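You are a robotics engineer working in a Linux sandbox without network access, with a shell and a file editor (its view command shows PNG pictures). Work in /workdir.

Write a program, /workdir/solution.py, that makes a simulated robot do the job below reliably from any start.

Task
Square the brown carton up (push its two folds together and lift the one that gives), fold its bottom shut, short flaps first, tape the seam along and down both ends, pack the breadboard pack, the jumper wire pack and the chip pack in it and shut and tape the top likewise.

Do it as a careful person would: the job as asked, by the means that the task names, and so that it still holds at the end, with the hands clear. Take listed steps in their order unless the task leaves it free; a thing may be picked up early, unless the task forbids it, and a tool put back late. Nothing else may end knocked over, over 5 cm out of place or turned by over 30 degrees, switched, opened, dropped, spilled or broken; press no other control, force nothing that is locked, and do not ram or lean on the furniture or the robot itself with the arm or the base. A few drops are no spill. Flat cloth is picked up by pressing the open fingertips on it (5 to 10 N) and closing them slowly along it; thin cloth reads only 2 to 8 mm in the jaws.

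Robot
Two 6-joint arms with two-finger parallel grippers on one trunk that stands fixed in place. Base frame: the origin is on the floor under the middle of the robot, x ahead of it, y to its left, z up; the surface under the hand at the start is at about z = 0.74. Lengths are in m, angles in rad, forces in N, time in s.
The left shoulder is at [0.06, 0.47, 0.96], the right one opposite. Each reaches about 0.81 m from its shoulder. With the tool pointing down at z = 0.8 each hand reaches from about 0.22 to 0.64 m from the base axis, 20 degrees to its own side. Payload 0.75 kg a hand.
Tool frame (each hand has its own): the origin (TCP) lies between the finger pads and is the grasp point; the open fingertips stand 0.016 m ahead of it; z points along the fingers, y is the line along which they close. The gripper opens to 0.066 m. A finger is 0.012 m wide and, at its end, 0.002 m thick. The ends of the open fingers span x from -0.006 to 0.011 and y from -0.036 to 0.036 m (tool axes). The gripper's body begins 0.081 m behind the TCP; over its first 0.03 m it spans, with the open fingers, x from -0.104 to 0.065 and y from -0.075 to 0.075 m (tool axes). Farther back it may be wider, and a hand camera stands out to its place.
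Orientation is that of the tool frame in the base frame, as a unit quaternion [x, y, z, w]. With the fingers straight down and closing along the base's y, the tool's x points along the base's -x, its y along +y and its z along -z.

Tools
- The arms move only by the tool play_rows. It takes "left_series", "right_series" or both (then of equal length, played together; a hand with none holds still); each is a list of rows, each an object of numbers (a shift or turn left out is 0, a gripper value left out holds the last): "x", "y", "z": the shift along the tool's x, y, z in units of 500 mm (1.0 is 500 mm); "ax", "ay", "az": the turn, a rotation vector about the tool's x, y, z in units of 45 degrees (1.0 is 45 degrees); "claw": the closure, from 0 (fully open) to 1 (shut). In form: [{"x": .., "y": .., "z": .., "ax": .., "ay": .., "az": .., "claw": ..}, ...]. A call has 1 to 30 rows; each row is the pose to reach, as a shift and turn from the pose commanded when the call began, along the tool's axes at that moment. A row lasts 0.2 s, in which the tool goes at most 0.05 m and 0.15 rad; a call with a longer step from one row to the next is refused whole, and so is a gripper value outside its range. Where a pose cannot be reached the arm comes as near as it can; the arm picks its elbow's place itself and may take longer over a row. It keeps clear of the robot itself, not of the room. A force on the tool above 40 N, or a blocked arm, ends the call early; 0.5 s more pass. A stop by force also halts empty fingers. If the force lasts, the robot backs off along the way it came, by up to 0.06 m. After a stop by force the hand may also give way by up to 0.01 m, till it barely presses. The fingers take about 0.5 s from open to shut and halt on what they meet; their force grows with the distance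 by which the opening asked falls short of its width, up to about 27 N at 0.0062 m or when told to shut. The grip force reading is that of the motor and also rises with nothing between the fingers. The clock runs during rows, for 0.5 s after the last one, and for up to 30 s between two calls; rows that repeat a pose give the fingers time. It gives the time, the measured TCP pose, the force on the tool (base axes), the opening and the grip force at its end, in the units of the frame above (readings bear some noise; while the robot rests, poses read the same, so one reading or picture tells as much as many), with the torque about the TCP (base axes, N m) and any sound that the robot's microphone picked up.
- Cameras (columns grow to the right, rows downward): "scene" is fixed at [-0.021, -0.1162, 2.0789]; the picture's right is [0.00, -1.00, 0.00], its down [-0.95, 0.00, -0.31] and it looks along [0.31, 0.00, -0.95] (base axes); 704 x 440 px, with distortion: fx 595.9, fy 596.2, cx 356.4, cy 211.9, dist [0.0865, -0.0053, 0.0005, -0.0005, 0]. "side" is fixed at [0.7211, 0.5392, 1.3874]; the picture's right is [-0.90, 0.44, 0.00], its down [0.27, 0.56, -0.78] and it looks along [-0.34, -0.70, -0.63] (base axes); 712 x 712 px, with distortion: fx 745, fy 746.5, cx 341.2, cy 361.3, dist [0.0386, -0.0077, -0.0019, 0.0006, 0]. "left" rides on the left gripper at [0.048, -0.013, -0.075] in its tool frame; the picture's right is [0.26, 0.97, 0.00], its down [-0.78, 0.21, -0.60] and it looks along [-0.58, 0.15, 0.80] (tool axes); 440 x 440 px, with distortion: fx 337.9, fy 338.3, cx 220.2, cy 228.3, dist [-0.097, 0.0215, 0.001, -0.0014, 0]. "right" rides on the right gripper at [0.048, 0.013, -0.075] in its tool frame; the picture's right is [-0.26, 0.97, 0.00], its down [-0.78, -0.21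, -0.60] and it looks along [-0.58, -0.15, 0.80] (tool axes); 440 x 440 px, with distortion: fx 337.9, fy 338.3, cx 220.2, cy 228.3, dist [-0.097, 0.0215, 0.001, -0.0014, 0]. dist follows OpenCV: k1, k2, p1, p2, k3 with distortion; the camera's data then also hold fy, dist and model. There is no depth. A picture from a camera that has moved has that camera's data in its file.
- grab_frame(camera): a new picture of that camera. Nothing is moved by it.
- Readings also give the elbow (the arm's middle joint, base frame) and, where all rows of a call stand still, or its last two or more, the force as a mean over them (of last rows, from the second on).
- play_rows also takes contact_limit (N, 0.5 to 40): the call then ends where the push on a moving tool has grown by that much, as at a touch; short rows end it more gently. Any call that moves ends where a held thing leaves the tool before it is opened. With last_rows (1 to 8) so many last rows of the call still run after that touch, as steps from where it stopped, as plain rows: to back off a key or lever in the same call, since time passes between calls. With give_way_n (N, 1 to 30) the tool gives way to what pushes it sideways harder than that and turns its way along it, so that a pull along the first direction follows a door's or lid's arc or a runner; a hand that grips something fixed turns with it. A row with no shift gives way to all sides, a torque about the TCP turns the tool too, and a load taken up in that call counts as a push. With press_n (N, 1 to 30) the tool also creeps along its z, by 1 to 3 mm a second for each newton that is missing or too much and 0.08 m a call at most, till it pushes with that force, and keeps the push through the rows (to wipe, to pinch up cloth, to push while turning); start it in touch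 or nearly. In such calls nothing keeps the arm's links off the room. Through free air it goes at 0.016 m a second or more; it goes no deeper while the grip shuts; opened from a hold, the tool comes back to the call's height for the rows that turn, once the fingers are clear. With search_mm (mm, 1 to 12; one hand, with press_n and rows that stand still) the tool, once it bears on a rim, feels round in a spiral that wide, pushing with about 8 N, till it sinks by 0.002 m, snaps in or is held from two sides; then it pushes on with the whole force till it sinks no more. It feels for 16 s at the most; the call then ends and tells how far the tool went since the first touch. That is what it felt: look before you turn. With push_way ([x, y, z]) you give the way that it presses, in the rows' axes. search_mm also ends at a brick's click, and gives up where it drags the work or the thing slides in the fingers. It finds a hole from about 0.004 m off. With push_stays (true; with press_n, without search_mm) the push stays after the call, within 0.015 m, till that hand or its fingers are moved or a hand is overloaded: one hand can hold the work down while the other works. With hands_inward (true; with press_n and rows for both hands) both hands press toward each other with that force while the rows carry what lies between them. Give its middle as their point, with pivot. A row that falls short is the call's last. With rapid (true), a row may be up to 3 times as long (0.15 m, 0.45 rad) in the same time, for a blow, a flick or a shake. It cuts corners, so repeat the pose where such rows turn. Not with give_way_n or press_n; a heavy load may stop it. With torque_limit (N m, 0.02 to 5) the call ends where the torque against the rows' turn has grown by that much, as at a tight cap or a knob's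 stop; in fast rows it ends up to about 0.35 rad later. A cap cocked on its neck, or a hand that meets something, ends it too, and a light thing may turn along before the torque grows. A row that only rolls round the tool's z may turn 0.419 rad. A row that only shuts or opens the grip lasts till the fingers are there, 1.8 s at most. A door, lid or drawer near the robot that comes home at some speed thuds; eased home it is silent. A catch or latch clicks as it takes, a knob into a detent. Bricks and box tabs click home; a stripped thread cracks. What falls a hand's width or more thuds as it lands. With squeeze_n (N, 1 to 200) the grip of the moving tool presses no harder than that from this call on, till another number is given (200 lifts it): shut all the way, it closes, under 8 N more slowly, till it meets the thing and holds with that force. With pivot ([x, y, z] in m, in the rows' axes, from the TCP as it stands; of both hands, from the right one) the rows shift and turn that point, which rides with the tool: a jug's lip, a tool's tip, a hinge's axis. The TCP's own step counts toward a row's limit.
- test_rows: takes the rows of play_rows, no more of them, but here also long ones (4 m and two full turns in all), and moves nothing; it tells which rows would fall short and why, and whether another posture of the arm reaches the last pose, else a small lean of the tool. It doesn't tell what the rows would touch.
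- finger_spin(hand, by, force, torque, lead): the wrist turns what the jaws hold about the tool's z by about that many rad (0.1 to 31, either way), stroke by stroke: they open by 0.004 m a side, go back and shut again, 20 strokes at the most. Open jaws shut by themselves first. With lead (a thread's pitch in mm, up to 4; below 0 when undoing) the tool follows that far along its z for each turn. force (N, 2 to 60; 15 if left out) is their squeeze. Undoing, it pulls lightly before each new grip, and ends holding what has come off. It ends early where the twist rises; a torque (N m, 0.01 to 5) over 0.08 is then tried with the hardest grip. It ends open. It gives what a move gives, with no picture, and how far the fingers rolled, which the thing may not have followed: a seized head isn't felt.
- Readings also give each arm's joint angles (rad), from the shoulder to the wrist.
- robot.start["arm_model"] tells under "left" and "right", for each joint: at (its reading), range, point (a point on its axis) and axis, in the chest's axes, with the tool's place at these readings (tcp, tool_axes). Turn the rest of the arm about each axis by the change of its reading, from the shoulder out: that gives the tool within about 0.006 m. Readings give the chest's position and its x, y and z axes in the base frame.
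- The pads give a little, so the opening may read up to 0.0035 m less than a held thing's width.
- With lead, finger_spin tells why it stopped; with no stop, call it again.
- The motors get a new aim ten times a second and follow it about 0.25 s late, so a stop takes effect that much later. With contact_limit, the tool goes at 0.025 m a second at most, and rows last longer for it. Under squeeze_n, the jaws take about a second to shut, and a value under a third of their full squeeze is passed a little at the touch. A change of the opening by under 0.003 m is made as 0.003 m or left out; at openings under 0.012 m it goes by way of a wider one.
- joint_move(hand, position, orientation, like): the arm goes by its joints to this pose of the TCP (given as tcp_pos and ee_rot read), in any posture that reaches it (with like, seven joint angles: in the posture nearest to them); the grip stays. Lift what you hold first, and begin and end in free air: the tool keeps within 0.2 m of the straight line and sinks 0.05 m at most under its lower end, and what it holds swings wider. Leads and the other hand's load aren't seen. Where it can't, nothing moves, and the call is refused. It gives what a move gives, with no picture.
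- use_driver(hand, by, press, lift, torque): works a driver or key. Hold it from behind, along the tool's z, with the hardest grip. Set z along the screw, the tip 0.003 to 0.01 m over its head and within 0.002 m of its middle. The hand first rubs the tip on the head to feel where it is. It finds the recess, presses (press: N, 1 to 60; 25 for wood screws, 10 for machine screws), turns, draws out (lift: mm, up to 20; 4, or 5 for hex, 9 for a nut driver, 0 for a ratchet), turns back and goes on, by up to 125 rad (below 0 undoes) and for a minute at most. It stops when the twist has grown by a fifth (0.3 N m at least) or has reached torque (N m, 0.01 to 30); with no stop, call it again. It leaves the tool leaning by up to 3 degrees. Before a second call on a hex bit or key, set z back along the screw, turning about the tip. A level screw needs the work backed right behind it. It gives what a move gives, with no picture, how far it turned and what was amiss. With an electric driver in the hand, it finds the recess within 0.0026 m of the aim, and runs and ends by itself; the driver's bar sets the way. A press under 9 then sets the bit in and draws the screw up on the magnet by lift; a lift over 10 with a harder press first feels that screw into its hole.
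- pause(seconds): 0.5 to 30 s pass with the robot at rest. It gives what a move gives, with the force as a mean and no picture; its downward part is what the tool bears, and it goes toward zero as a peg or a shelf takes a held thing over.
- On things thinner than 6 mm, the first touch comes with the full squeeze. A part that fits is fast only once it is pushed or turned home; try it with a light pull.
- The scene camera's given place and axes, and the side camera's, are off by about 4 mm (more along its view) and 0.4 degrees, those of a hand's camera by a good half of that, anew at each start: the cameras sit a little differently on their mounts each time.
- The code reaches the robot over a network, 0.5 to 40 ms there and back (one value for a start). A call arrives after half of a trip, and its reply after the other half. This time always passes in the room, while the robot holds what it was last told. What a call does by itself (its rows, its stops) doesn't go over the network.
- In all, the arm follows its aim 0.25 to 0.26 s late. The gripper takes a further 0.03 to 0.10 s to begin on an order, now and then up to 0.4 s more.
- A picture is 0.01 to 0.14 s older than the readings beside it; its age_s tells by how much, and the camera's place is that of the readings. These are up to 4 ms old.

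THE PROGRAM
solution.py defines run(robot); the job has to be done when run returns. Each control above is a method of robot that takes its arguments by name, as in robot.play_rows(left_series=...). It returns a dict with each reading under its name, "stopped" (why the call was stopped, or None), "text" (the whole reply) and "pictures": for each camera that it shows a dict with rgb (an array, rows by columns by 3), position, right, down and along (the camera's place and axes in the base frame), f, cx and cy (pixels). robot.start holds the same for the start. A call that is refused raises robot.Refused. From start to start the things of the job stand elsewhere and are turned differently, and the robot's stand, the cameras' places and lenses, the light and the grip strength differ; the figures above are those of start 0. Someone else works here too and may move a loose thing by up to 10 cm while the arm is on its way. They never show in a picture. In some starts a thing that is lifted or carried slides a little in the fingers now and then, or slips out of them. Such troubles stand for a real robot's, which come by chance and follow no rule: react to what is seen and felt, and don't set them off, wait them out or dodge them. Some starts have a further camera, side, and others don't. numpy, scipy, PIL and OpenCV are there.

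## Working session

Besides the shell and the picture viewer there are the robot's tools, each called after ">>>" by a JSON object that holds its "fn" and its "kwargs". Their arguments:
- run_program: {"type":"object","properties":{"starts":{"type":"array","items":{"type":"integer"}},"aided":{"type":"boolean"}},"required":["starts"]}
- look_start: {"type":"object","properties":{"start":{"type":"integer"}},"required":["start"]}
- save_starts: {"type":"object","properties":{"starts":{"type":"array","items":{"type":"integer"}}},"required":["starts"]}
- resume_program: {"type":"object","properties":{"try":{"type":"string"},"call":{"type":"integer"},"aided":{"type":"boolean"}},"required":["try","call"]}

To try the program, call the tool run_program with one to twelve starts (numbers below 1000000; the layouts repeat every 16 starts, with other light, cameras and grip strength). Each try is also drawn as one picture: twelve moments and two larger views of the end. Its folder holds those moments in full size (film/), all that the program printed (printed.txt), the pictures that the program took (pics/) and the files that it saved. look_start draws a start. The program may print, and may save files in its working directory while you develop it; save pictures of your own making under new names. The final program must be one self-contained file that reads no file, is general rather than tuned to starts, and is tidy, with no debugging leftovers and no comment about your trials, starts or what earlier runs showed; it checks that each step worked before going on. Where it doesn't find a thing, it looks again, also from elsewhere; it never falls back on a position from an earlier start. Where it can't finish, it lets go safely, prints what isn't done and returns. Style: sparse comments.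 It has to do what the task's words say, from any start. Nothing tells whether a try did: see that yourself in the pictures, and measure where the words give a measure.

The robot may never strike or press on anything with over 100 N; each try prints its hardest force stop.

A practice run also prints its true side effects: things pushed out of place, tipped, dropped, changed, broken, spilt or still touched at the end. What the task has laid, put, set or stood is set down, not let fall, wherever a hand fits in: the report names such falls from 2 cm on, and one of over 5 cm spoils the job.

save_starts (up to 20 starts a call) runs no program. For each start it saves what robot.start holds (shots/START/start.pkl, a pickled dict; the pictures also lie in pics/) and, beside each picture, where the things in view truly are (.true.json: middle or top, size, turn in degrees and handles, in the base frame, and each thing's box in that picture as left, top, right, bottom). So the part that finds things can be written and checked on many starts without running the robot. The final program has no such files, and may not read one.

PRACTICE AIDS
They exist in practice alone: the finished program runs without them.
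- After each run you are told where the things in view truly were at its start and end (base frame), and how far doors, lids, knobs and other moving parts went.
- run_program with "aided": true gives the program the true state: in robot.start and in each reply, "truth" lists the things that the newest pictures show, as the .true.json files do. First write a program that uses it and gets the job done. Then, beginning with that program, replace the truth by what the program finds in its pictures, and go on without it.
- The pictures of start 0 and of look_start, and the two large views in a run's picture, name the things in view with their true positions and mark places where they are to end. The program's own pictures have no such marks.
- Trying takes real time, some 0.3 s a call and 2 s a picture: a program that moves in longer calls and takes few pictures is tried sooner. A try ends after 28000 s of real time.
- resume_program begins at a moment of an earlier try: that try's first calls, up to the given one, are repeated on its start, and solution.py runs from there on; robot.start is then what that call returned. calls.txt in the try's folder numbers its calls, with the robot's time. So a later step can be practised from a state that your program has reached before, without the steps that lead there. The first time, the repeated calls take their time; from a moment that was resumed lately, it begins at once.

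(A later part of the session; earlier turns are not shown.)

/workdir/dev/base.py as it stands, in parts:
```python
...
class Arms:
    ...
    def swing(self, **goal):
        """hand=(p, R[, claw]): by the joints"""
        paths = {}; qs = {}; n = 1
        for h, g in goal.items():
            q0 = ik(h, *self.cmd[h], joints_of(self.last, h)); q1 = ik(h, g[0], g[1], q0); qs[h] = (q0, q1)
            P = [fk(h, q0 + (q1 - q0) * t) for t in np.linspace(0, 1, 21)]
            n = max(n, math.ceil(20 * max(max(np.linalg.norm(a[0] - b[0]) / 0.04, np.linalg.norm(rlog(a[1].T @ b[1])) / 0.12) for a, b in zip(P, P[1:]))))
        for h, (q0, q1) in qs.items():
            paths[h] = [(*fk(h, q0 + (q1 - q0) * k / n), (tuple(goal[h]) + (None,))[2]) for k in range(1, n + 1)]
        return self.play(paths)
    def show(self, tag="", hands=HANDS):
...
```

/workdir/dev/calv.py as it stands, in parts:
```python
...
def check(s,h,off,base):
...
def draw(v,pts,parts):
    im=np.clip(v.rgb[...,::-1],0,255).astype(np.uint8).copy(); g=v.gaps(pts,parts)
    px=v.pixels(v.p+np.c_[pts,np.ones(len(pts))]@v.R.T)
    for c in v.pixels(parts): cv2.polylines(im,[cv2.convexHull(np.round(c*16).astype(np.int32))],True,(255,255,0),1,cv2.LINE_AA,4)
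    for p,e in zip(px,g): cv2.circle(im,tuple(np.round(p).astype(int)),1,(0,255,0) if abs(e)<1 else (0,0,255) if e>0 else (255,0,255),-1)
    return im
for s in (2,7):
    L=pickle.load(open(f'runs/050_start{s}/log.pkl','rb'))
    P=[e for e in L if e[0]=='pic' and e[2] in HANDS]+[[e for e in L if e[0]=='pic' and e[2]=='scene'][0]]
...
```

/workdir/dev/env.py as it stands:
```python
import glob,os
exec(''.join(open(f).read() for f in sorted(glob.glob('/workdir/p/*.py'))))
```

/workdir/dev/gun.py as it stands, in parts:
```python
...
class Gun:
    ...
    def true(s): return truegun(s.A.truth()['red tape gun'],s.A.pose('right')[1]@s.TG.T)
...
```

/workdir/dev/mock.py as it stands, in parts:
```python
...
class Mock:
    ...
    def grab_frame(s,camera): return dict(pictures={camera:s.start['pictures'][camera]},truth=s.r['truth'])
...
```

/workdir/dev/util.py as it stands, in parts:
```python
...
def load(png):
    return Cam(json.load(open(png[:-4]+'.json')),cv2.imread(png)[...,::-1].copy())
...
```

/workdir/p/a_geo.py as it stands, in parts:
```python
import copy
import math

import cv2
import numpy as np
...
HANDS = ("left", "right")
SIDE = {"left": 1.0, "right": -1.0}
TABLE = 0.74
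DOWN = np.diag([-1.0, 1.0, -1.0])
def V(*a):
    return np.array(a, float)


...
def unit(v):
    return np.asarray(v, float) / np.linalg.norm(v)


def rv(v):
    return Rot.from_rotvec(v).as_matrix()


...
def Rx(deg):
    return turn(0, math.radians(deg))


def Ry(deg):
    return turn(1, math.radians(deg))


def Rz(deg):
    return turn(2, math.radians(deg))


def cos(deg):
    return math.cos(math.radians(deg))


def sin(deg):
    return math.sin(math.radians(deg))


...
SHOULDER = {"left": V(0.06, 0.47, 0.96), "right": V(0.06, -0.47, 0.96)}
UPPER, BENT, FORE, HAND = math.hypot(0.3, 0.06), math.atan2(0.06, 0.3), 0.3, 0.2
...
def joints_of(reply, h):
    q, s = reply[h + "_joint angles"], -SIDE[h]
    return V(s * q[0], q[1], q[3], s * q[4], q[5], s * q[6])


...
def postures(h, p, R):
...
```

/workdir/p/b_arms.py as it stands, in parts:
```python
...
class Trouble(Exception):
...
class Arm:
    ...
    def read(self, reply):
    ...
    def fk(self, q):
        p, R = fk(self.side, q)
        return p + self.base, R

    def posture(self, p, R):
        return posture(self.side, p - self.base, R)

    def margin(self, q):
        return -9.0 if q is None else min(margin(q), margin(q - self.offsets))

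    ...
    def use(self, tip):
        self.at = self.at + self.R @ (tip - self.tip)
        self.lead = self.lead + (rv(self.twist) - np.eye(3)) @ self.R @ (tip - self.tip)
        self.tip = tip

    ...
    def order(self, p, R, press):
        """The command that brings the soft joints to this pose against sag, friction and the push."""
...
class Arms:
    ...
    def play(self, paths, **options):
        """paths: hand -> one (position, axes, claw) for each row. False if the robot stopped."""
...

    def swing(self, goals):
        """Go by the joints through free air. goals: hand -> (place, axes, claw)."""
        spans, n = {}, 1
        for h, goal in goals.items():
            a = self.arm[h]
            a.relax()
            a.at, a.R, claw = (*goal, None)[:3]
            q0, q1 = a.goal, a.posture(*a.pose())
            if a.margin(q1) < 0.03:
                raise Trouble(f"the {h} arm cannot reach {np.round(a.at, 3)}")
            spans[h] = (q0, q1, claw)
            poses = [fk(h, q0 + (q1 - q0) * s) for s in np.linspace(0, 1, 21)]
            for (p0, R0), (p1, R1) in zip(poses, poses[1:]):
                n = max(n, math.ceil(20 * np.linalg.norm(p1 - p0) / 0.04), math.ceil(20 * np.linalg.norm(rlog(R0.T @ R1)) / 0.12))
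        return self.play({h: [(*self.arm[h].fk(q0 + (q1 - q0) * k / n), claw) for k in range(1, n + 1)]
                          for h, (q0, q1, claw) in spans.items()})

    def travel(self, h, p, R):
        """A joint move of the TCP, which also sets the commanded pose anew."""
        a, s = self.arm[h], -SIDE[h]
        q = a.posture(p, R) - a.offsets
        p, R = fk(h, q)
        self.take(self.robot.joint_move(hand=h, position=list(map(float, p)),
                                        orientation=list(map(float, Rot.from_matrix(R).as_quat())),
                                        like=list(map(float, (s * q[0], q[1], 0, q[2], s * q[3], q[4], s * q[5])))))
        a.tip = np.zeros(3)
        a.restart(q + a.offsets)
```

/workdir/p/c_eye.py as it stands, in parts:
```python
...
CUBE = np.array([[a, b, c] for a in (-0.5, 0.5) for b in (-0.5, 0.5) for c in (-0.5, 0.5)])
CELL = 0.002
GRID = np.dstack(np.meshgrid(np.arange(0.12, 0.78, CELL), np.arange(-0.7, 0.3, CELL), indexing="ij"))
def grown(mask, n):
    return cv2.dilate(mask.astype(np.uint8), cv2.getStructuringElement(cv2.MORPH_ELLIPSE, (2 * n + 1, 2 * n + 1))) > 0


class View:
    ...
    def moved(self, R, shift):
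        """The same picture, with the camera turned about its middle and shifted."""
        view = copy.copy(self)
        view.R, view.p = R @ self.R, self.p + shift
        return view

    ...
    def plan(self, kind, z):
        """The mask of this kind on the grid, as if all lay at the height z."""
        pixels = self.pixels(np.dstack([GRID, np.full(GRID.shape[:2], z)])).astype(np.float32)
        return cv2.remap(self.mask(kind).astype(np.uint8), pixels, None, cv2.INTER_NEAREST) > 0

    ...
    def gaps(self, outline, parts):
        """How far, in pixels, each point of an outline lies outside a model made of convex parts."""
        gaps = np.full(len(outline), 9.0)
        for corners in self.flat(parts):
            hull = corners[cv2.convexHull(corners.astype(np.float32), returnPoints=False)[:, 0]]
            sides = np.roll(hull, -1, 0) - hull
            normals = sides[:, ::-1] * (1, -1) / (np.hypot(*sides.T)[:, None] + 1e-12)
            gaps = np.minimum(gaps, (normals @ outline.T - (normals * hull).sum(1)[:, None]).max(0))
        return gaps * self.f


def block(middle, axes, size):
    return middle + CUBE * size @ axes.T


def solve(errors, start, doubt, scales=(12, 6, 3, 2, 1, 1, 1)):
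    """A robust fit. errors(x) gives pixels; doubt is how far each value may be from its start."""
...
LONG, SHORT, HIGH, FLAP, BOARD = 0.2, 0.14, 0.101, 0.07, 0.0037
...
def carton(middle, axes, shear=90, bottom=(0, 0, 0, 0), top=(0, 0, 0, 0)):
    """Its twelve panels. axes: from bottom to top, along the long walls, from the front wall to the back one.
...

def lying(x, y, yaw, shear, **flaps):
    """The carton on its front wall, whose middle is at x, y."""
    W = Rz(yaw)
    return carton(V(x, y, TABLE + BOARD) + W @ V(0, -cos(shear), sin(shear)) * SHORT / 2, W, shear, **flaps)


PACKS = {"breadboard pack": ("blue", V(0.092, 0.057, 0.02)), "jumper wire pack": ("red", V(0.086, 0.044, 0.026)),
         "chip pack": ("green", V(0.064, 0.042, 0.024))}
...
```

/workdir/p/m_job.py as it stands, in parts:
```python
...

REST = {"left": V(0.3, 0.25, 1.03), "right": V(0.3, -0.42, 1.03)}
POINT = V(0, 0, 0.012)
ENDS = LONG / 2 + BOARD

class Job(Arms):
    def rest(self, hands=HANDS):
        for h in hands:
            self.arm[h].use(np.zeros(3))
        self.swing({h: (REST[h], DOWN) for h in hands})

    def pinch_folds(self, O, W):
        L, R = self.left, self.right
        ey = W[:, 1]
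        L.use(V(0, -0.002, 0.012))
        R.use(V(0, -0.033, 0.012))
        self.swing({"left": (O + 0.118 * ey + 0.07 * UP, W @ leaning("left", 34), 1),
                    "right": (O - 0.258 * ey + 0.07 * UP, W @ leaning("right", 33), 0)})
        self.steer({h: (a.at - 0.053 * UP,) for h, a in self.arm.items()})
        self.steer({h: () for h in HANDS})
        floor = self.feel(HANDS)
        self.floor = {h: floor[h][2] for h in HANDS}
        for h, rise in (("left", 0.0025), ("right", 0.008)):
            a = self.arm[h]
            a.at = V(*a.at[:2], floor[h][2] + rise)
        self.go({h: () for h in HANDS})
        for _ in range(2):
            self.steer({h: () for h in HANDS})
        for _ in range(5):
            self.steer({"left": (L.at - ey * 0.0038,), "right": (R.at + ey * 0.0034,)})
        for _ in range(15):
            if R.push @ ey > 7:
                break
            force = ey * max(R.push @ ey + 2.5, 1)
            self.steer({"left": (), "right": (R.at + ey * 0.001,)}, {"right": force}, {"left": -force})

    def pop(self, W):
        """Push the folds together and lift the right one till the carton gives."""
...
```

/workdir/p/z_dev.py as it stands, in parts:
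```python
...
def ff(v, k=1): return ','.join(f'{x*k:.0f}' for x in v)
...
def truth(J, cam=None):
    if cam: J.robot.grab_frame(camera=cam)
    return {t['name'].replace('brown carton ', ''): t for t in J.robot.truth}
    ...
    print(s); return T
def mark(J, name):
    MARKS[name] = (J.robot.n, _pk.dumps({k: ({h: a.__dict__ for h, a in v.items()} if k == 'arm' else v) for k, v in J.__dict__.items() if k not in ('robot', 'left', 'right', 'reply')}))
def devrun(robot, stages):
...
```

View /workdir/v/m.png

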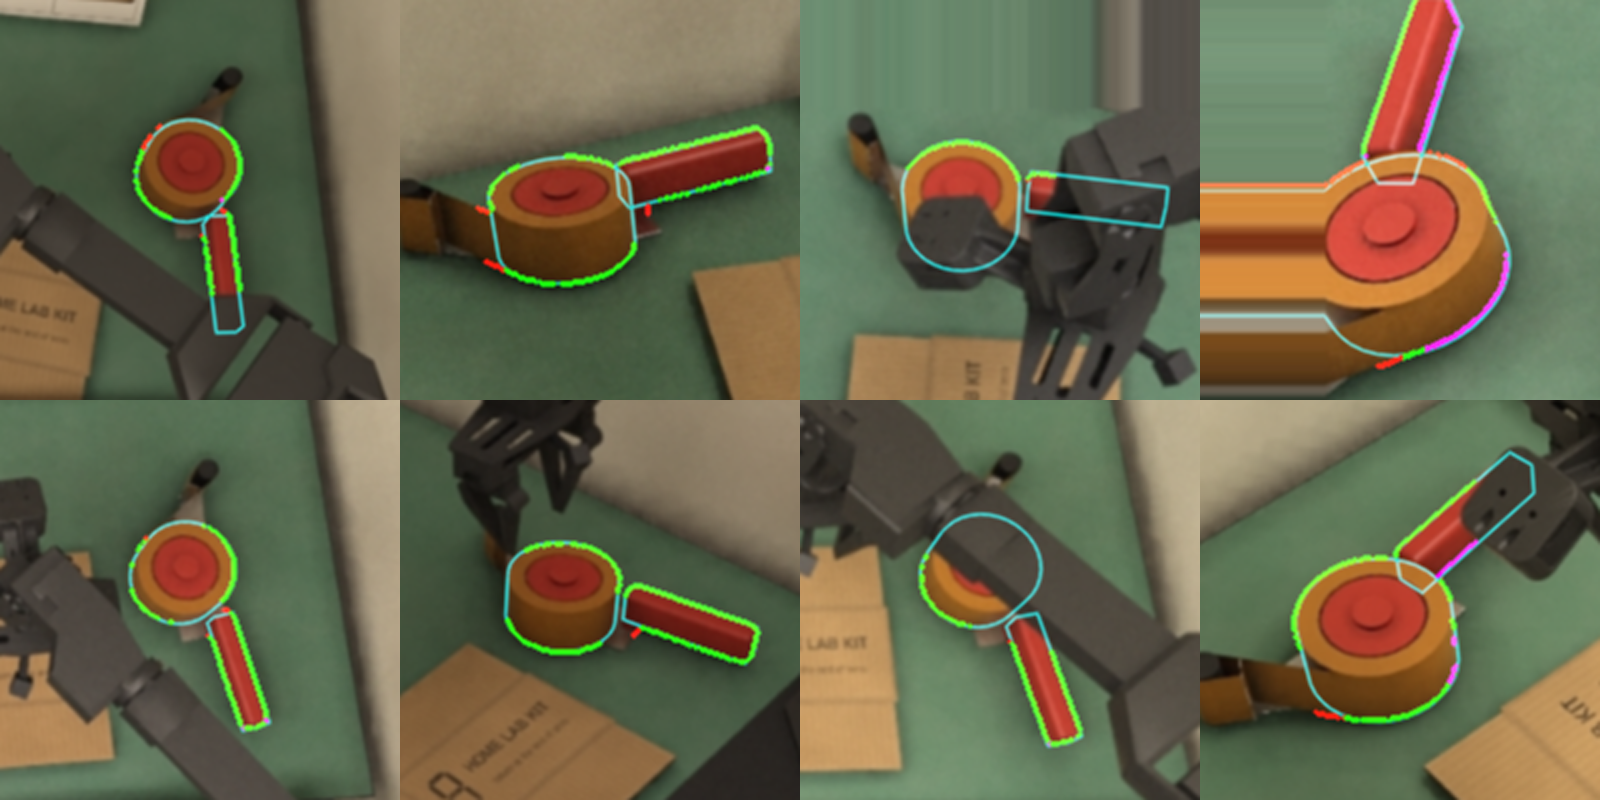

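```bash
cd /workdir; python3 - <<'E'
s=open('p/c_eye.py').read()
s=s[:s.index('GP = V(')]+'''

def pack(name, x, y, yaw):
    kind, size = PACKS[name]
    return {kind: block(V(x, y, TABLE + size[2] / 2), Rz(yaw), size)[None]}


def gun(x, y, yaw):
    """The lying tape gun's roll, whose middle is at x, y, and its handle."""
    roll = [V(0.054 * cos(a), 0.054 * sin(a), z) for a in range(0, 360, 10) for z in (0.005, 0.054)]
    handle = block(V(-0.1243, -0.0258, 0.0295), np.eye(3), (0.128, 0.021, 0.028))
    return {kind: V(x, y, TABLE) + np.array([part]) @ Rz(yaw).T for kind, part in (("roll", roll), ("red", handle))}
'''
s=s.replace("return gaps * self.f\n","return gaps * self.f - BLEED\n").replace("CELL = 0.002","CELL, BLEED = 0.002, 0.3")
s=s.replace('''    return carton(V(x, y, TABLE + BOARD) + W @ V(0, -cos(shear), sin(shear)) * SHORT / 2, W, shear, **flaps)''','''    return {"card": carton(V(x, y, TABLE + BOARD) + W @ V(0, -cos(shear), sin(shear)) * SHORT / 2, W, shear, **flaps)}''')
s=s.replace("shear, **flaps):\n    \"\"\"The carton on","shear=2.2):\n    \"\"\"The carton on").replace("W, shear, **flaps)}","W, shear)}")
s=s.replace('''def block(''','''def blobs(mask, join=0):
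    """The grid points of each patch in a mask, the largest first."""
    labels, n = ndimage.label(grown(mask, join))
    return sorted((GRID[(labels == k + 1) & mask] for k in range(n)), key=len, reverse=True)


def rectangle(points):
    """The middle, the sides and the long side's turn of the smallest rectangle round the points."""
    middle, sides, angle = cv2.minAreaRect(points.astype(np.float32))
    return V(*middle), V(max(sides), min(sides)), angle + 90 * (sides[0] < sides[1])


def wrapped(angle, period=180):
    return (angle + period / 2) % period - period / 2


def sightings(views, model, gate):
    """For each view and kind, the outline within `gate` metres of the model's."""
    found = []
    for k, view in enumerate(views):
        for kind, parts in model.items():
            outline = view.outline(kind)
            near = np.abs(view.gaps(outline, parts)) < gate * view.f / np.linalg.norm(parts.mean((0, 1)) - view.p)
            found.append((k, kind, outline[near][::1 + near.sum() // 300]))
    return found


def misfit(views, seen, model):
    return np.concatenate([views[k].gaps(outline, model[kind]) for k, kind, outline in seen])


def fitted(views, model, start, doubt, gate=0.02):
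    """The values that make the model's outline fit the views, and how many points agree."""
    seen = sightings(views, model(*start), gate)
    values = solve(lambda x: misfit(views, seen, model(*x)), V(*start), V(*doubt))
    return values, int((np.abs(misfit(views, seen, model(*values))) < 1.5).sum())


def block(''')
open('p/c_eye.py','w').write(s)
E
cat > p/d_look.py <<'E'


# Looking for things, and learning the errors of the arms and cameras

REST = {"left": V(0.24, 0.27, 1.06), "right": V(0.24, -0.45, 1.06)}
EYE = V(0.048, 0, -0.075)
SIGHT = unit(V(-0.42, 0, 0.91))
SURVEY = {"left": (V(0.3, 0.1, TABLE), V(0.5, 0.1, TABLE), V(0.4, -0.1, TABLE)),
          "right": (V(0.4, -0.48, TABLE), V(0.3, -0.3, TABLE), V(0.45, -0.2, TABLE))}
ARM_DOUBT = np.r_[0.02, 0.007, 0.01, 0.06, 0.06, 0.06, [0.003] * 3, [0.004] * 3, [0.002] * 3]


class Seeing(Arms):
    def __init__(self, robot):
        super().__init__(robot)
        self.errors = {"left": np.zeros(15), "right": np.zeros(15), "scene": np.zeros(6)}

    def rest(self, hands=HANDS):
        for h in hands:
            self.arm[h].use(np.zeros(3))
        self.swing({h: (REST[h], DOWN, 0) for h in hands})

    def raw(self, camera):
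        view = View(self.robot.grab_frame(camera=camera)["pictures"][camera])
        return camera, view, joints_of(self.reply, camera) if camera in HANDS else None

    @staticmethod
    def base_shift(h, errors):
        """The readings are nearly right with the arm straight ahead."""
        ahead = posture(h, V(0.4, SHOULDER[h][1], 0.85), DOWN)
        return errors[6:9] + fk(h, ahead)[0] - fk(h, ahead + errors[:6])[0]

    def corrected(self, camera, view, q, errors):
        """errors of a hand: joint offsets, base shift, camera turn, camera shift; else turn and shift."""
        if q is None:
            return view.moved(rv(errors[:3]), errors[3:])
        (p0, R0), (p1, R1) = fk(camera, q), fk(camera, q + errors[:6])
        place = p1 + self.base_shift(camera, errors) + R1 @ (R0.T @ (view.p - p0) + errors[12:])
        return view.moved(R1 @ rv(errors[9:12]) @ R0.T, place - view.p)

    def look(self, camera="scene"):
        return self.corrected(*self.raw(camera), self.errors[camera])

    def peer(self, h, target, far=0.33, tilt=15, pitch=0, spin=0):
        """Bring the hand's camera to where it sees the target; False where the arm can't."""
        a = self.arm[h]
        R = Rx(-SIDE[h] * tilt) @ Ry(pitch) @ Rz(-SIDE[h] * spin) @ DOWN
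        p = target - R @ (EYE + SIGHT * far)
        q = a.posture(p, R)
        if a.margin(q) < 0.15 or q[4] < 0.3 or p[0] < 0.17 or p[1] < -0.52:
            return False
        a.use(np.zeros(3))
        self.swing({h: (p, R, 0)}, hold=2)
        return True

    def search(self, what, spot, hands=HANDS):
        """spot(view) finds the thing or gives None. Looks from above first, then with the hands."""
        found = spot(self.look())
        for h in hands:
            if found is not None:
                break
            for target in SURVEY[h]:
                if found is None and self.peer(h, target):
                    found = spot(self.look(h))
                    found = spot(self.look()) if found is None else found
            self.rest([h])
        if found is None:
            raise Trouble(f"the {what} is not to be seen")
        return found

    @staticmethod
    def spot_flat(view):
        for points in blobs(view.plan("card", TABLE + 0.01), 2)[:1]:
            middle, sides, angle = rectangle(points)
            if np.abs(sides - (0.34, 0.24)).max() < 0.05:
                yaw = wrapped(angle - 90)
                return fitted([view], lying, (*middle + Rz(yaw)[:2, 1] * SHORT / 2, yaw), (0.02, 0.02, 5))[0]

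    def calibrate(self):
        """Both hands look at the flat carton from many sides; what makes all views agree is the errors."""
        for _ in range(3):
            flat = self.search("flat carton", self.spot_flat)
            middle = V(*flat[:2], TABLE) - Rz(flat[2])[:, 1] * SHORT / 2
            shots = []
            for h in HANDS:
                for view in ((0.33, 25, 0, 70), (0.3, 45, -15, 100), (0.3, 55, 0, 30), (0.33, 35, 10, 0), (0.3, 50, -10, -50),
                             (0.33, 30, -20, -100), (0.33, 15, -25, -40), (0.33, 10, 0, 0), (0.33, 20, -25, 40)):
                    if self.peer(h, middle + SIDE[h] * Y * 0.04, *view):
                        shots.append(self.raw(h))
                self.rest([h])
            shots.append(self.raw("scene"))
            again = self.spot_flat(self.corrected(*shots[-1], self.errors["scene"]))
            if again is None or np.abs((again - flat) / (0.004, 0.004, 1)).max() > 1:
                continue
            parts = lambda x: {"left": x[3:18], "right": x[18:33], "scene": x[33:]}
            views = lambda x: [self.corrected(*shot, parts(x)[shot[0]]) for shot in shots]
            x, doubt = np.r_[flat, np.zeros(36)], np.r_[0.02, 0.02, 3, ARM_DOUBT, ARM_DOUBT, [0.007] * 3, [0.005] * 3]
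            seen = sightings(views(x), lying(*flat), 0.06)
            x = solve(lambda x: misfit(views(x), seen, lying(*x[:3])), x, doubt, (40, 30, 20, 12, 6, 3, 2, 1, 1, 1))
            good = (np.abs(misfit(views(x), seen, lying(*x[:3]))) < 1.5).mean()
            note(self, "cal", shots, x, good)
            if good > 0.7:
                self.errors = parts(x)
                for h, a in self.arm.items():
                    told = a.goal - a.offsets
                    a.offsets, a.base = self.errors[h][:6], self.base_shift(h, self.errors[h])
                    a.read(self.reply)
                    self.travel(h, REST[h], DOWN)
                return x[:3]
        raise Trouble("the cameras do not agree on where the carton is")
E
python3 - <<'E'
s=open('/workdir/p/m_job.py').read()
s=s.replace('REST = {"left": V(0.3, 0.25, 1.03), "right": V(0.3, -0.42, 1.03)}\n','').replace('class Job(Arms)','class Job(Seeing)')
s=s[:s.index('    def rest(')]+s[s.index('    def pinch_folds'):]
open('/workdir/p/m_job.py','w').write(s)
s=open('/workdir/p/b_arms.py').read()
s=s.replace("def swing(self, goals):","def swing(self, goals, hold=0):").replace("(q1 - q0) * k / n), claw) for k in range(1, n + 1)]","(q1 - q0) * min(k / n, 1)), claw) for k in range(1, n + hold + 1)]")
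open('/workdir/p/b_arms.py','w').write(s)
s=open('/workdir/p/d_look.py').read().replace("                    told = a.goal - a.offsets\n","")
open('/workdir/p/d_look.py','w').write(s)
s=open('/workdir/p/z_dev.py').read()
s=s.replace("def mark(J","def note(J, tag, shots, x, good):\n    t = truth(J).get('brown carton'); print('cal', len(shots), f'{good:.2f}', t and ff(x[:3] - (*t['centre'][:2], t['yaw'] + 90), V(1e3, 1e3, 10)), 'L', np.degrees(x[3:9]).round(1), 'R', np.degrees(x[18:24]).round(1))\ndef mark(J")
open('/workdir/p/z_dev.py','w').write(s)
E
cat > dev/t.py <<'E'
exec(open('dev/env.py').read())
import pickle,json
for n in range(16):
  S=pickle.load(open(f'shots/{n}/start.pkl','rb')); T={}
  for f in glob.glob(f'shots/{n}/pics/*.true.json'): T.update({t['name']:t for t in json.load(open(f))['things']})
  class R: start=S
  J=Seeing(R); J.swing=lambda *a,**k:0; t=T['brown carton']; m=V(*t['centre'][:2],TABLE)-Rz(t['yaw']+90)[:,1]*0.07
  VS=((0.33, 25, 0, 70), (0.3, 45, -15, 100), (0.3, 55, 0, 30), (0.33, 35, 10, 0), (0.3, 50, -10, -50),(0.33, 30, -20, -100), (0.33, 15, -25, -40), (0.33, 10, 0, 0), (0.33, 20, -25, 40))
  f=J.spot_flat(View(S['pictures']['scene']))
  print(n,np.round(m[:2],2),[''.join(str(int(J.peer(h,m+SIDE[h]*Y*0.04,*v))) for v in VS) for h in HANDS],f is not None and np.round((f-(*t['centre'][:2],t['yaw']+90))*(1e3,1e3,1)),'packs',[np.round(T[k]['centre'][:2],2).tolist()+[T[k]['yaw']] for k in PACKS if k in T])
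E
python3 dev/t.py
```

```text
0 [ 0.31 -0.19] ['100100010', '101111010'] [5. 1. 0.] packs [[0.6, 0.12, -38.0], [0.42, 0.08, 91.0], [0.52, -0.05, 68.0]]
1 [ 0.44 -0.22] ['101110001', '101111111'] [ 7. -3. -0.] packs [[0.44, 0.08, 136.0], [0.25, -0.02, 93.0], [0.6, 0.03, -34.0]]
2 [ 0.36 -0.23] ['100100001', '101111110'] [1. 9. 0.] packs [[0.52, 0.03, -21.0], [0.41, 0.01, -96.0], [0.28, -0.02, -15.0]]
3 [ 0.51 -0.11] ['111111101', '111111110'] [-9. -4.  0.] packs [[0.52, 0.14, 2.0], [0.39, 0.12, 4.0], [0.31, 0.04, -98.0]]
4 [ 0.36 -0.18] ['100100101', '101111111'] [-2.  4. -0.] packs [[0.57, 0.03, -20.0], [0.4, 0.14, -43.0], [0.4, 0.06, -173.0]]
5 [ 0.49 -0.17] ['111111001', '111111110'] [ 0. -1.  0.] packs [[0.52, 0.14, -119.0], [0.34, 0.16, 166.0], [0.33, 0.04, -71.0]]
6 [ 0.31 -0.19] ['100100010', '101111010'] [7. 0. 0.] packs [[0.51, 0.09, -108.0], [0.33, 0.11, 100.0], [0.22, 0.05, 103.0]]
7 [ 0.33 -0.21] ['100100001', '101111110'] [-11.  -5.  -1.] packs [[0.52, -0.01, -11.0], [0.41, 0.02, -162.0], [0.39, 0.1, 8.0]]
8 [ 0.36 -0.18] ['100100101', '101111111'] [-1. -6.  0.] packs [[0.53, 0.14, 54.0], [0.38, 0.05, -130.0], [0.42, 0.19, 165.0]]
9 [ 0.37 -0.19] ['100100001', '101111111'] [-3. -3.  0.] packs [[0.5, 0.09, 93.0], [0.34, 0.14, 163.0], [0.28, 0.06, 18.0]]
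10 [ 0.37 -0.19] ['101100001', '101111111'] [4. 7. 0.] packs [[0.54, 0.04, -59.0], [0.42, 0.07, 63.0], [0.27, 0.08, 109.0]]
11 [ 0.39 -0.17] ['101100101', '101111111'] False packs [[0.57, 0.13, 115.0], [0.36, 0.15, -15.0], [0.25, 0.06, 123.0]]
12 [ 0.37 -0.2 ] ['101100001', '101111111'] False packs [[0.64, 0.07, -28.0], [0.41, 0.16, 135.0], [0.39, 0.02, -170.0]]
13 [ 0.43 -0.28] ['101110001', '101111111'] [ 3.  4. -0.] packs [[0.6, 0.08, 175.0], [0.52, -0.02, 87.0], [0.37, 0.07, 15.0]]
14 [ 0.48 -0.16] ['111111101', '111111110'] [ 6. -2. -0.] packs [[0.41, 0.11, 1.0], [0.53, 0.11, -56.0], [0.32, 0.12, 105.0]]
15 [ 0.43 -0.23] ['101110001', '101111111'] [-2.  2. -1.] packs [[0.55, 0.01, 44.0], [0.4, 0.04, -4.0], [0.25, 0.08, 141.0]]
```

```bash
cd /workdir; python3 - <<'E'
s=open('p/d_look.py').read()
i=s.index('    def peer('); j=s.index('    def search(')
s=s[:i]+'''    def vantages(self, h, target, distances=(0.3,)):
        """Postures, in free air, from which the hand's camera sees the target; the upright ones first."""
        a, found = self.arm[h], []
        for tilt, pitch, spin, far in product((10, 25, 40, 55), (0, -20, 20), (0, 40, -40, 80, -80, 120, -120), distances):
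            R = Rx(-SIDE[h] * tilt) @ Ry(pitch) @ Rz(-SIDE[h] * spin) @ DOWN
            p = target - R @ (EYE + SIGHT * far)
            q, wrist = a.posture(p, R), p - R[:, 2] * HAND
            if (a.margin(q) > 0.25 and q[4] > 0.35 and abs(q[3]) < 1.7 and 0.2 < p[0] < 0.52 and p[2] > 0.87
                    and min(p[1], wrist[1]) > -0.52 and (R @ SIGHT)[2] < -0.6):
                found.append(q)
        return found

    def peer(self, h, q):
        self.arm[h].use(np.zeros(3))
        self.swing({h: (*self.arm[h].fk(q), 0)}, hold=2)

'''+s[j:]
s=s.replace('''                if found is None and self.peer(h, target):
                    found''','''                for q in self.vantages(h, target)[:found is None]:
                    self.peer(h, q)
                    found''')
i=s.index('                for view in (('); j=s.index('                self.rest([h])\n            shots')
s=s[:i]+'''                for q in tour(self.vantages(h, middle + SIDE[h] * Y * 0.05, (0.23, 0.31)), self.arm[h].q, 9):
                    self.peer(h, q)
                    shots.append(self.raw(h))
'''+s[j:]
s=s.replace('''

class Seeing''','''

def tour(postures, start, n):
    """n postures that differ much from each other, in a short order."""
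    apart = lambda a, b: np.linalg.norm((a - b) * (2, 2, 2, 1, 1, 0.7))
    chosen, way = postures[:1], [start]
    while len(chosen) < min(n, len(postures)):
        chosen.append(max(postures, key=lambda q: min(apart(q, other) for other in chosen)))
    while chosen:
        way.append(chosen.pop(int(np.argmin([apart(q, way[-1]) for q in chosen]))))
    return way[1:]


class Seeing''')
open('p/d_look.py','w').write(s)
s=open('p/a_geo.py').read().replace("import math\n","import math\nfrom itertools import product\n"); open('p/a_geo.py','w').write(s)
s=open('p/b_arms.py').read()
i=s.index("        return self.play({h: [(*self.arm[h].fk(q0"); j=s.index("    def travel")
s=s[:i]+'''        paths = {}
        for h, (q0, q1, claw) in spans.items():
            poses = [self.arm[h].fk(q0 + (q1 - q0) * min(k / n, 1)) for k in range(n + hold + 1)]
            lowest = min(poses[0][0][2], poses[-1][0][2])
            paths[h] = [(V(*p[:2], max(p[2], lowest)), R, claw) for p, R in poses[1:]]
        return self.play(paths)

'''+s[j:]
open('p/b_arms.py','w').write(s)
s=open('dev/t.py').read()
s=s[:s.index('  VS=')]+'''  for h in HANDS:
    Q=J.vantages(h,m+SIDE[h]*Y*0.05,(0.23,0.31)); T=tour(Q,J.arm[h].q,9); print(n,h,len(Q),np.round(np.std(T,0),2),end=' ')
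  print()
'''
open('dev/t.py','w').write(s)
E
python3 dev/t.py | head -8
cat > dev/x4.py <<'E'
def s_home(J):
    for h in HANDS: J.travel(h, REST[h], DOWN)
def s_cal(J): J.flat=J.calibrate()
def s_see(J):
    T=truth(J,'scene'); T.update(truth(J,'side')); g=T['red tape gun']; c=V(*g['centre'])
    for q in tour(J.vantages('right',c+X*0.04,(0.2,0.28)),J.right.q,4): J.peer('right',q); truth(J,'right')
    for k in PACKS:
        for q in J.vantages('left',V(*T[k]['centre']),(0.22,))[:1]: J.peer('left',q); truth(J,'left')
    truth(J,'scene')
def run(robot): devrun(robot,[('home',s_home),('cal',s_cal),('see',s_see)])
E
./mk dev/x4.py
```

```text
0 left 34 [0.22 0.2  0.38 0.6  0.35 1.75] 0 right 58 [0.35 0.43 0.48 0.37 0.38 1.85] 
1 left 19 [0.2  0.15 0.34 0.58 0.31 1.16] 1 right 59 [0.28 0.36 0.55 0.42 0.45 1.7 ] 
2 left 23 [0.22 0.18 0.35 0.63 0.36 1.14] 2 right 58 [0.32 0.41 0.54 0.36 0.39 1.9 ] 
3 left 26 [0.17 0.18 0.38 0.56 0.32 1.21] 3 right 49 [0.28 0.27 0.53 0.52 0.47 1.24] 
4 left 32 [0.24 0.23 0.5  0.64 0.4  1.2 ] 4 right 68 [0.39 0.39 0.59 0.46 0.45 1.79] 
5 left 17 [0.17 0.15 0.35 0.49 0.26 1.3 ] 5 right 54 [0.29 0.29 0.59 0.53 0.45 1.48] 
6 left 34 [0.22 0.19 0.36 0.6  0.34 1.75] 6 right 58 [0.35 0.43 0.48 0.38 0.39 1.85] 
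7 left 31 [0.17 0.16 0.36 0.65 0.3  2.02] 7 right 58 [0.37 0.43 0.51 0.4  0.37 1.82] 
```

>>> {"fn": "run_program", "kwargs": {"starts": [2,7], "aided": true}}

```text
start 2: the program crashed; ended at 77 s after 43 calls; force stops 0; side effects: none; picture: runs/051_start2/film.png
truly, at the start (base frame, m): brown carton middle [0.365, -0.16, 0.742], turned -90.0 degrees; breadboard pack middle [0.525, 0.026, 0.75], turned -21.0 degrees; brown carton inside top [0.32, -0.16, 0.813], turned -90.0 degrees; jumper wire pack middle [0.411, 0.013, 0.753], turned -96.0 degrees; chip pack middle [0.282, -0.017, 0.752], turned -15.0 degrees; brown carton left wall middle [0.365, -0.13, 0.748], turned to 2.0 degrees (shut 90.0, open 0.0); brown carton back wall middle [0.365, -0.3, 0.751], turned to 178.0 degrees (shut 90.0, open 0.0); brown carton back bottom flap middle [0.279, -0.3, 0.751], turned to 0.0 degrees (shut 90.0, open 0.0); brown carton left bottom flap middle [0.283, -0.13, 0.748], turned to 0.0 degrees (shut 90.0, open 0.0); brown carton left top flap middle [0.447, -0.13, 0.748], turned to 0.0 degrees (shut 90.0, open 0.0); brown carton back top flap middle [0.451, -0.3, 0.751], turned to 0.0 degrees (shut 90.0, open 0.0); brown carton front bottom flap middle [0.279, -0.16, 0.742], turned to 0.0 degrees (shut 90.0, open 0.0); brown carton front top flap middle [0.451, -0.16, 0.742], turned to 0.0 degrees (shut 90.0, open 0.0); red tape gun middle [0.414, -0.511, 0.769], turned 10.0 degrees; red meter lead middle [0.57, 0.358, 0.806]; black meter lead middle [0.577, 0.356, 0.806]
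truly, at the end (base frame, m): brown carton middle [0.365, -0.16, 0.742], turned -90.0 degrees; breadboard pack middle [0.525, 0.026, 0.75], turned -21.0 degrees; brown carton inside top [0.32, -0.16, 0.813], turned -90.0 degrees; jumper wire pack middle [0.411, 0.013, 0.753], turned -96.0 degrees; chip pack middle [0.282, -0.017, 0.752], turned -15.0 degrees; brown carton right bottom flap middle [0.282, -0.33, 0.744], turned to -0.0 degrees (shut 90.0, open 0.0); brown carton back bottom flap middle [0.279, -0.3, 0.751], turned to 0.0 degrees (shut 90.0, open 0.0); red tape gun middle [0.414, -0.511, 0.769], turned 10.0 degrees; brown carton back wall middle [0.365, -0.3, 0.751], turned to 178.0 degrees (shut 90.0, open 0.0); brown carton back top flap middle [0.451, -0.3, 0.751], turned to 0.0 degrees (shut 90.0, open 0.0); brown carton front bottom flap middle [0.279, -0.16, 0.742], turned to 0.0 degrees (shut 90.0, open 0.0); red meter lead middle [0.57, 0.358, 0.806]; black meter lead middle [0.577, 0.356, 0.806]
truly, parts that move: brown carton left wall turns from 90 (shut) to 0 (open) degrees: 2 at the start, 2 to 2 on the way, 2 at the end; brown carton back wall turns from 90 (shut) to 0 (open) degrees: 178 at the start, 178 to 178 on the way, 178 at the end; brown carton back bottom flap turns from 90 (shut) to 0 (open) degrees: 0 at the start, 0 to 0 on the way, 0 at the end; brown carton left bottom flap turns from 90 (shut) to 0 (open) degrees: 0 at the start, 0 to 0 on the way, 0 at the end; brown carton left top flap turns from 90 (shut) to 0 (open) degrees: 0 at the start, 0 to 0 on the way, 0 at the end; brown carton back top flap turns from 90 (shut) to 0 (open) degrees: 0 at the start, 0 to 0 on the way, 0 at the end; brown carton front bottom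 flap turns from 90 (shut) to 0 (open) degrees: 0 at the start, 0 to 0 on the way, 0 at the end; brown carton front top flap turns from 90 (shut) to 0 (open) degrees: 0 at the start, 0 to 0 on the way, 0 at the end
Traceback (most recent call last):
  File "solution.py", line 936, in run
    def run(robot): devrun(robot,[('home',s_home),('cal',s_cal),('see',s_see)])
                    ~~~~~~^^^^^^^^^^^^^^^^^^^^^^^^^^^^^^^^^^^^^^^^^^^^^^^^^^^^^
  File "solution.py", line 921, in devrun
    mark(J, name); f(J)
                   ~^^^
  File "solution.py", line 929, in s_cal
    def s_cal(J): J.flat=J.calibrate()
                         ~~~~~~~~~~~^^
  File "solution.py", line 666, in calibrate
    note(self, "cal", shots, x, good)
    ~~~~^^^^^^^^^^^^^^^^^^^^^^^^^^^^^
  File "solution.py", line 908, in note
    t = truth(J).get('brown carton'); print('cal', len(shots), f'{good:.2f}', t and ff(x[:3] - (*t['centre'][:2], t['yaw'] + 90), V(1e3, 1e3, 10)), 'L', np.degrees(x[3:9]).round(1), 'R', np.degrees(x[18:24]).round(1))
                                                                                    ~~^^^^^^^^^^^^^^^^^^^^^^^^^^^^^^^^^^^^^^^^^^^^^^^^^^^^^^^^^^^^
  File "solution.py", line 877, in ff
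    def ff(v, k=1): return ','.join(f'{x*k:.0f}' for x in v)
                           ~~~~~~~~^^^^^^^^^^^^^^^^^^^^^^^^^
  File "solution.py", line 877, in <genexpr>
    def ff(v, k=1): return ','.join(f'{x*k:.0f}' for x in v)
                                      ^^^^^^^^^
TypeError: unsupported format string passed to numpy.ndarray.__format__

start 7: the program crashed; ended at 80 s after 44 calls; force stops 0; side effects: none; picture: runs/051_start7/film.png
truly, at the start (base frame, m): brown carton middle [0.362, -0.149, 0.742], turned -113.0 degrees; breadboard pack middle [0.525, -0.008, 0.75], turned -11.0 degrees; brown carton inside top [0.321, -0.132, 0.813], turned -113.0 degrees; jumper wire pack middle [0.411, 0.019, 0.753], turned -162.0 degrees; chip pack middle [0.388, 0.096, 0.752], turned 8.0 degrees; brown carton back top flap middle [0.386, -0.312, 0.751], turned to 0.0 degrees (shut 90.0, open 0.0); brown carton back wall middle [0.306, -0.278, 0.751], turned to 178.0 degrees (shut 90.0, open 0.0); brown carton front top flap middle [0.441, -0.184, 0.742], turned to 0.0 degrees (shut 90.0, open 0.0); brown carton left top flap middle [0.45, -0.154, 0.748], turned to 0.0 degrees (shut 90.0, open 0.0); brown carton back bottom flap middle [0.227, -0.244, 0.751], turned to 0.0 degrees (shut 90.0, open 0.0); brown carton left wall middle [0.374, -0.122, 0.748], turned to 2.0 degrees (shut 90.0, open 0.0); brown carton front bottom flap middle [0.283, -0.115, 0.742], turned to 0.0 degrees (shut 90.0, open 0.0); brown carton left bottom flap middle [0.298, -0.089, 0.748], turned to 0.0 degrees (shut 90.0, open 0.0); red tape gun middle [0.499, -0.485, 0.769], turned 15.0 degrees
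truly, at the end (base frame, m): brown carton middle [0.362, -0.149, 0.742], turned -113.0 degrees; breadboard pack middle [0.525, -0.008, 0.75], turned -11.0 degrees; brown carton inside top [0.321, -0.132, 0.813], turned -113.0 degrees; jumper wire pack middle [0.411, 0.019, 0.753], turned -162.0 degrees; chip pack middle [0.388, 0.096, 0.752], turned 8.0 degrees; brown carton right wall middle [0.294, -0.306, 0.744], turned to 2.0 degrees (shut 90.0, open 0.0); brown carton right top flap middle [0.37, -0.338, 0.744], turned to -0.0 degrees (shut 90.0, open 0.0); brown carton back wall middle [0.306, -0.278, 0.751], turned to 178.0 degrees (shut 90.0, open 0.0); brown carton back top flap middle [0.386, -0.312, 0.751], turned to 0.0 degrees (shut 90.0, open 0.0); brown carton back bottom flap middle [0.227, -0.244, 0.751], turned to 0.0 degrees (shut 90.0, open 0.0); red tape gun middle [0.499, -0.485, 0.769], turned 15.0 degrees; red meter lead middle [0.57, 0.358, 0.806]; black meter lead middle [0.577, 0.356, 0.806]
truly, parts that move: brown carton back top flap turns from 90 (shut) to 0 (open) degrees: 0 at the start, 0 to 0 on the way, 0 at the end; brown carton back wall turns from 90 (shut) to 0 (open) degrees: 178 at the start, 178 to 178 on the way, 178 at the end; brown carton front top flap turns from 90 (shut) to 0 (open) degrees: 0 at the start, 0 to 0 on the way, 0 at the end; brown carton left top flap turns from 90 (shut) to 0 (open) degrees: 0 at the start, 0 to 0 on the way, 0 at the end; brown carton back bottom flap turns from 90 (shut) to 0 (open) degrees: 0 at the start, 0 to 0 on the way, 0 at the end; brown carton left wall turns from 90 (shut) to 0 (open) degrees: 2 at the start, 2 to 2 on the way, 2 at the end; brown carton front bottom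 flap turns from 90 (shut) to 0 (open) degrees: 0 at the start, 0 to 0 on the way, 0 at the end; brown carton left bottom flap turns from 90 (shut) to 0 (open) degrees: 0 at the start, 0 to 0 on the way, 0 at the end
Traceback (most recent call last):
  File "solution.py", line 936, in run
    def run(robot): devrun(robot,[('home',s_home),('cal',s_cal),('see',s_see)])
                    ~~~~~~^^^^^^^^^^^^^^^^^^^^^^^^^^^^^^^^^^^^^^^^^^^^^^^^^^^^^
  File "solution.py", line 921, in devrun
    mark(J, name); f(J)
                   ~^^^
  File "solution.py", line 929, in s_cal
    def s_cal(J): J.flat=J.calibrate()
                         ~~~~~~~~~~~^^
  File "solution.py", line 666, in calibrate
    note(self, "cal", shots, x, good)
    ~~~~^^^^^^^^^^^^^^^^^^^^^^^^^^^^^
  File "solution.py", line 908, in note
    t = truth(J).get('brown carton'); print('cal', len(shots), f'{good:.2f}', t and ff(x[:3] - (*t['centre'][:2], t['yaw'] + 90), V(1e3, 1e3, 10)), 'L', np.degrees(x[3:9]).round(1), 'R', np.degrees(x[18:24]).round(1))
                                                                                    ~~^^^^^^^^^^^^^^^^^^^^^^^^^^^^^^^^^^^^^^^^^^^^^^^^^^^^^^^^^^^^
  File "solution.py", line 877, in ff
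    def ff(v, k=1): return ','.join(f'{x*k:.0f}' for x in v)
                           ~~~~~~~~^^^^^^^^^^^^^^^^^^^^^^^^^
  File "solution.py", line 877, in <genexpr>
    def ff(v, k=1): return ','.join(f'{x*k:.0f}' for x in v)
                                      ^^^^^^^^^
TypeError: unsupported format string passed to numpy.ndarray.__format__
```

```bash
cd /workdir; sed -i "s/t and ff(x\[:3\] - (\*t\['centre'\]\[:2\], t\['yaw'\] + 90), V(1e3, 1e3, 10))/t and ff((x[:3] - (*t['centre'][:2], t['yaw'] + 90)) * V(1e3, 1e3, 10))/" p/z_dev.py
python3 - <<'E'
s=open('/workdir/dev/calv.py').read()
s=s[:s.index('for s in (2,7):\n    L=')]+'''
J=Seeing.__new__(Seeing)
for s in (2,7):
    L=pickle.load(open(f'runs/051_start{s}/log.pkl','rb'))
    P=[e for e in L if e[0]=='pic'][1:]
    shots=[(e[2],View(e[4]),joints_of(e[3],e[2]) if e[2] in HANDS else None) for e in P]
    t=[t for t in P[-1][5] if t['name']=='brown carton'][0]; c0=V(*t['centre'][:2],t['yaw']+90)
    flat=J.spot_flat(shots[-1][1])
    parts = lambda x: {"left": x[3:18], "right": x[18:33], "scene": x[33:39]}
    views = lambda x: [J.corrected(*shot, parts(x)[shot[0]]) for shot in shots]
    seen = sightings(views(np.zeros(39)), lying(*flat), 0.06)
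    for free in (0,1):
        def errs(x):
            global SLOT,FLAP,BLEED,BOARD
            SLOT,FLAP,BLEED,BOARD=x[39:43]; return misfit(views(x), seen, lying(*x[:3],x[43]))
        x, doubt = np.r_[flat, np.zeros(36),0.004,0.07,0.3,0.0037,2.2], np.r_[0.02, 0.02, 3, ARM_DOUBT, ARM_DOUBT, [0.007] * 3, [0.005] * 3,V(0.001,0.001,0.3,0.0005,0.3)*(free+1e-3)]
        t0=time.time(); x=solve(errs,x,doubt,(40, 30, 20, 12, 6, 3, 2, 1, 1, 1)); e=errs(x)
        print(s,len(shots),'t%.1f'%(time.time()-t0),'carton',(x[:3]-c0)*(1000,1000,1),'geo',x[39:]*(1e3,1e3,1,1e3,1),'inl %.2f %.2f'%((abs(e)<1.5).mean(),np.median(abs(e))),'mounts',x[12:18]*1000,x[27:33]*1000,'scene',x[33:39]*1000)
        for h in HANDS: check(s,h,parts(x)[h][:6],J.base_shift(h,parts(x)[h]))
    W=views(x); ims=[cv2.resize(draw(W[k],o,lying(*x[:3],x[43])['card'])[:440,-570:][:,:440],(300,300)) for k,_,o in seen][:18]
    cv2.imwrite(f'v/c{s}.png',np.vstack([np.hstack(ims[i:i+6]) for i in (0,6,12)]))
'''
open('/workdir/dev/calv.py','w').write(s)
E
python3 dev/calv.py
```

```text
2 19 t5.4 carton [-0.85  0.88  0.09] geo [ 4.  70.   0.3  3.7  2.2] inl 0.94 0.28 mounts [ 0.09  0.38 -0.63 -0.04 -0.01  1.33] [-1.96  1.3  -0.33 -1.19 -1.72  5.16] scene [-3.95  1.14 -1.03  0.53 -2.09 -3.78]
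   left off [ 2.24 -0.66 -0.06 -6.98 -1.51 -2.1 ] mean [-2.03  0.48 -0.21 -0.13 -0.02] rms [2.21 0.9  1.27 0.76 0.6 ] obj [ 0.11 -0.45 11.79]
   right off [ 0.39 -0.35 -0.15  0.07  2.1  -2.32] mean [-0.41 -0.    0.15 -0.01  0.  ] rms [0.76 0.88 0.82 0.37 0.26] obj [-25.15  16.54  26.98]
2 19 t4.6 carton [-1.02  0.77  0.07] geo [ 3.82 70.89  0.33  3.52  1.99] inl 0.95 0.25 mounts [ 0.38 -0.77 -0.4   1.31  0.14 -0.61] [-3.21  2.54  0.2  -0.7  -2.08  3.18] scene [-3.54  1.32 -1.92 -0.15 -2.07 -0.09]
   left off [ 2.26 -0.26 -0.18 -7.   -1.56 -2.02] mean [-1.54 -0.49  0.49 -0.22 -0.01] rms [1.67 0.77 1.04 0.77 0.58] obj [ 0.37  0.14 11.04]
   right off [ 0.37 -0.27 -0.18  0.07  2.13 -2.42] mean [-0.4   0.05  0.07 -0.    0.  ] rms [0.72 0.83 0.78 0.37 0.26] obj [-25.35  15.89  26.26]
7 19 t4.9 carton [-2.22 -0.8   0.08] geo [ 4.  70.   0.3  3.7  2.2] inl 0.96 0.38 mounts [ 1.8   4.58  0.14  0.95 -0.05 -3.75] [-0.99 -4.85  0.33 -0.65 -2.41  2.33] scene [ 2.79 -4.67  3.47  3.17  0.55 -5.12]
   left off [-0.19  0.48 -0.66  0.19  3.85  1.56] mean [-1.11 -1.57  1.12  0.01  0.  ] rms [1.44 1.79 1.53 0.31 0.28] obj [5.66 1.11 8.01]
   right off [ 0.97 -0.17  0.22 -0.94 -1.22  0.35] mean [-0.22  0.05  0.14 -0.11  0.  ] rms [0.92 0.69 0.53 0.31 0.29] obj [-41.61  16.14  30.9 ]
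7 19 t4.7 carton [-0.99 -1.44 -0.32] geo [ 3.74 71.03  0.5   3.74  2.23] inl 0.97 0.30 mounts [ 0.17  2.34  0.11  2.41  0.04 -5.37] [-2.02 -2.63  0.44 -0.45 -2.56 -0.16] scene [ 2.54 -5.98  1.99  2.42  0.95 -0.82]
   left off [-0.12  0.57 -0.69  0.25  3.86  2.04] mean [-0.93 -2.03  1.38 -0.04  0.  ] rms [1.38 2.21 1.78 0.31 0.28] obj [5.83 1.31 7.79]
   right off [ 0.59 -0.13  0.07 -0.94 -1.11  0.31] mean [-0.21  0.01  0.16 -0.1   0.  ] rms [0.75 0.52 0.51 0.31 0.27] obj [-41.35  16.66  30.83]
```

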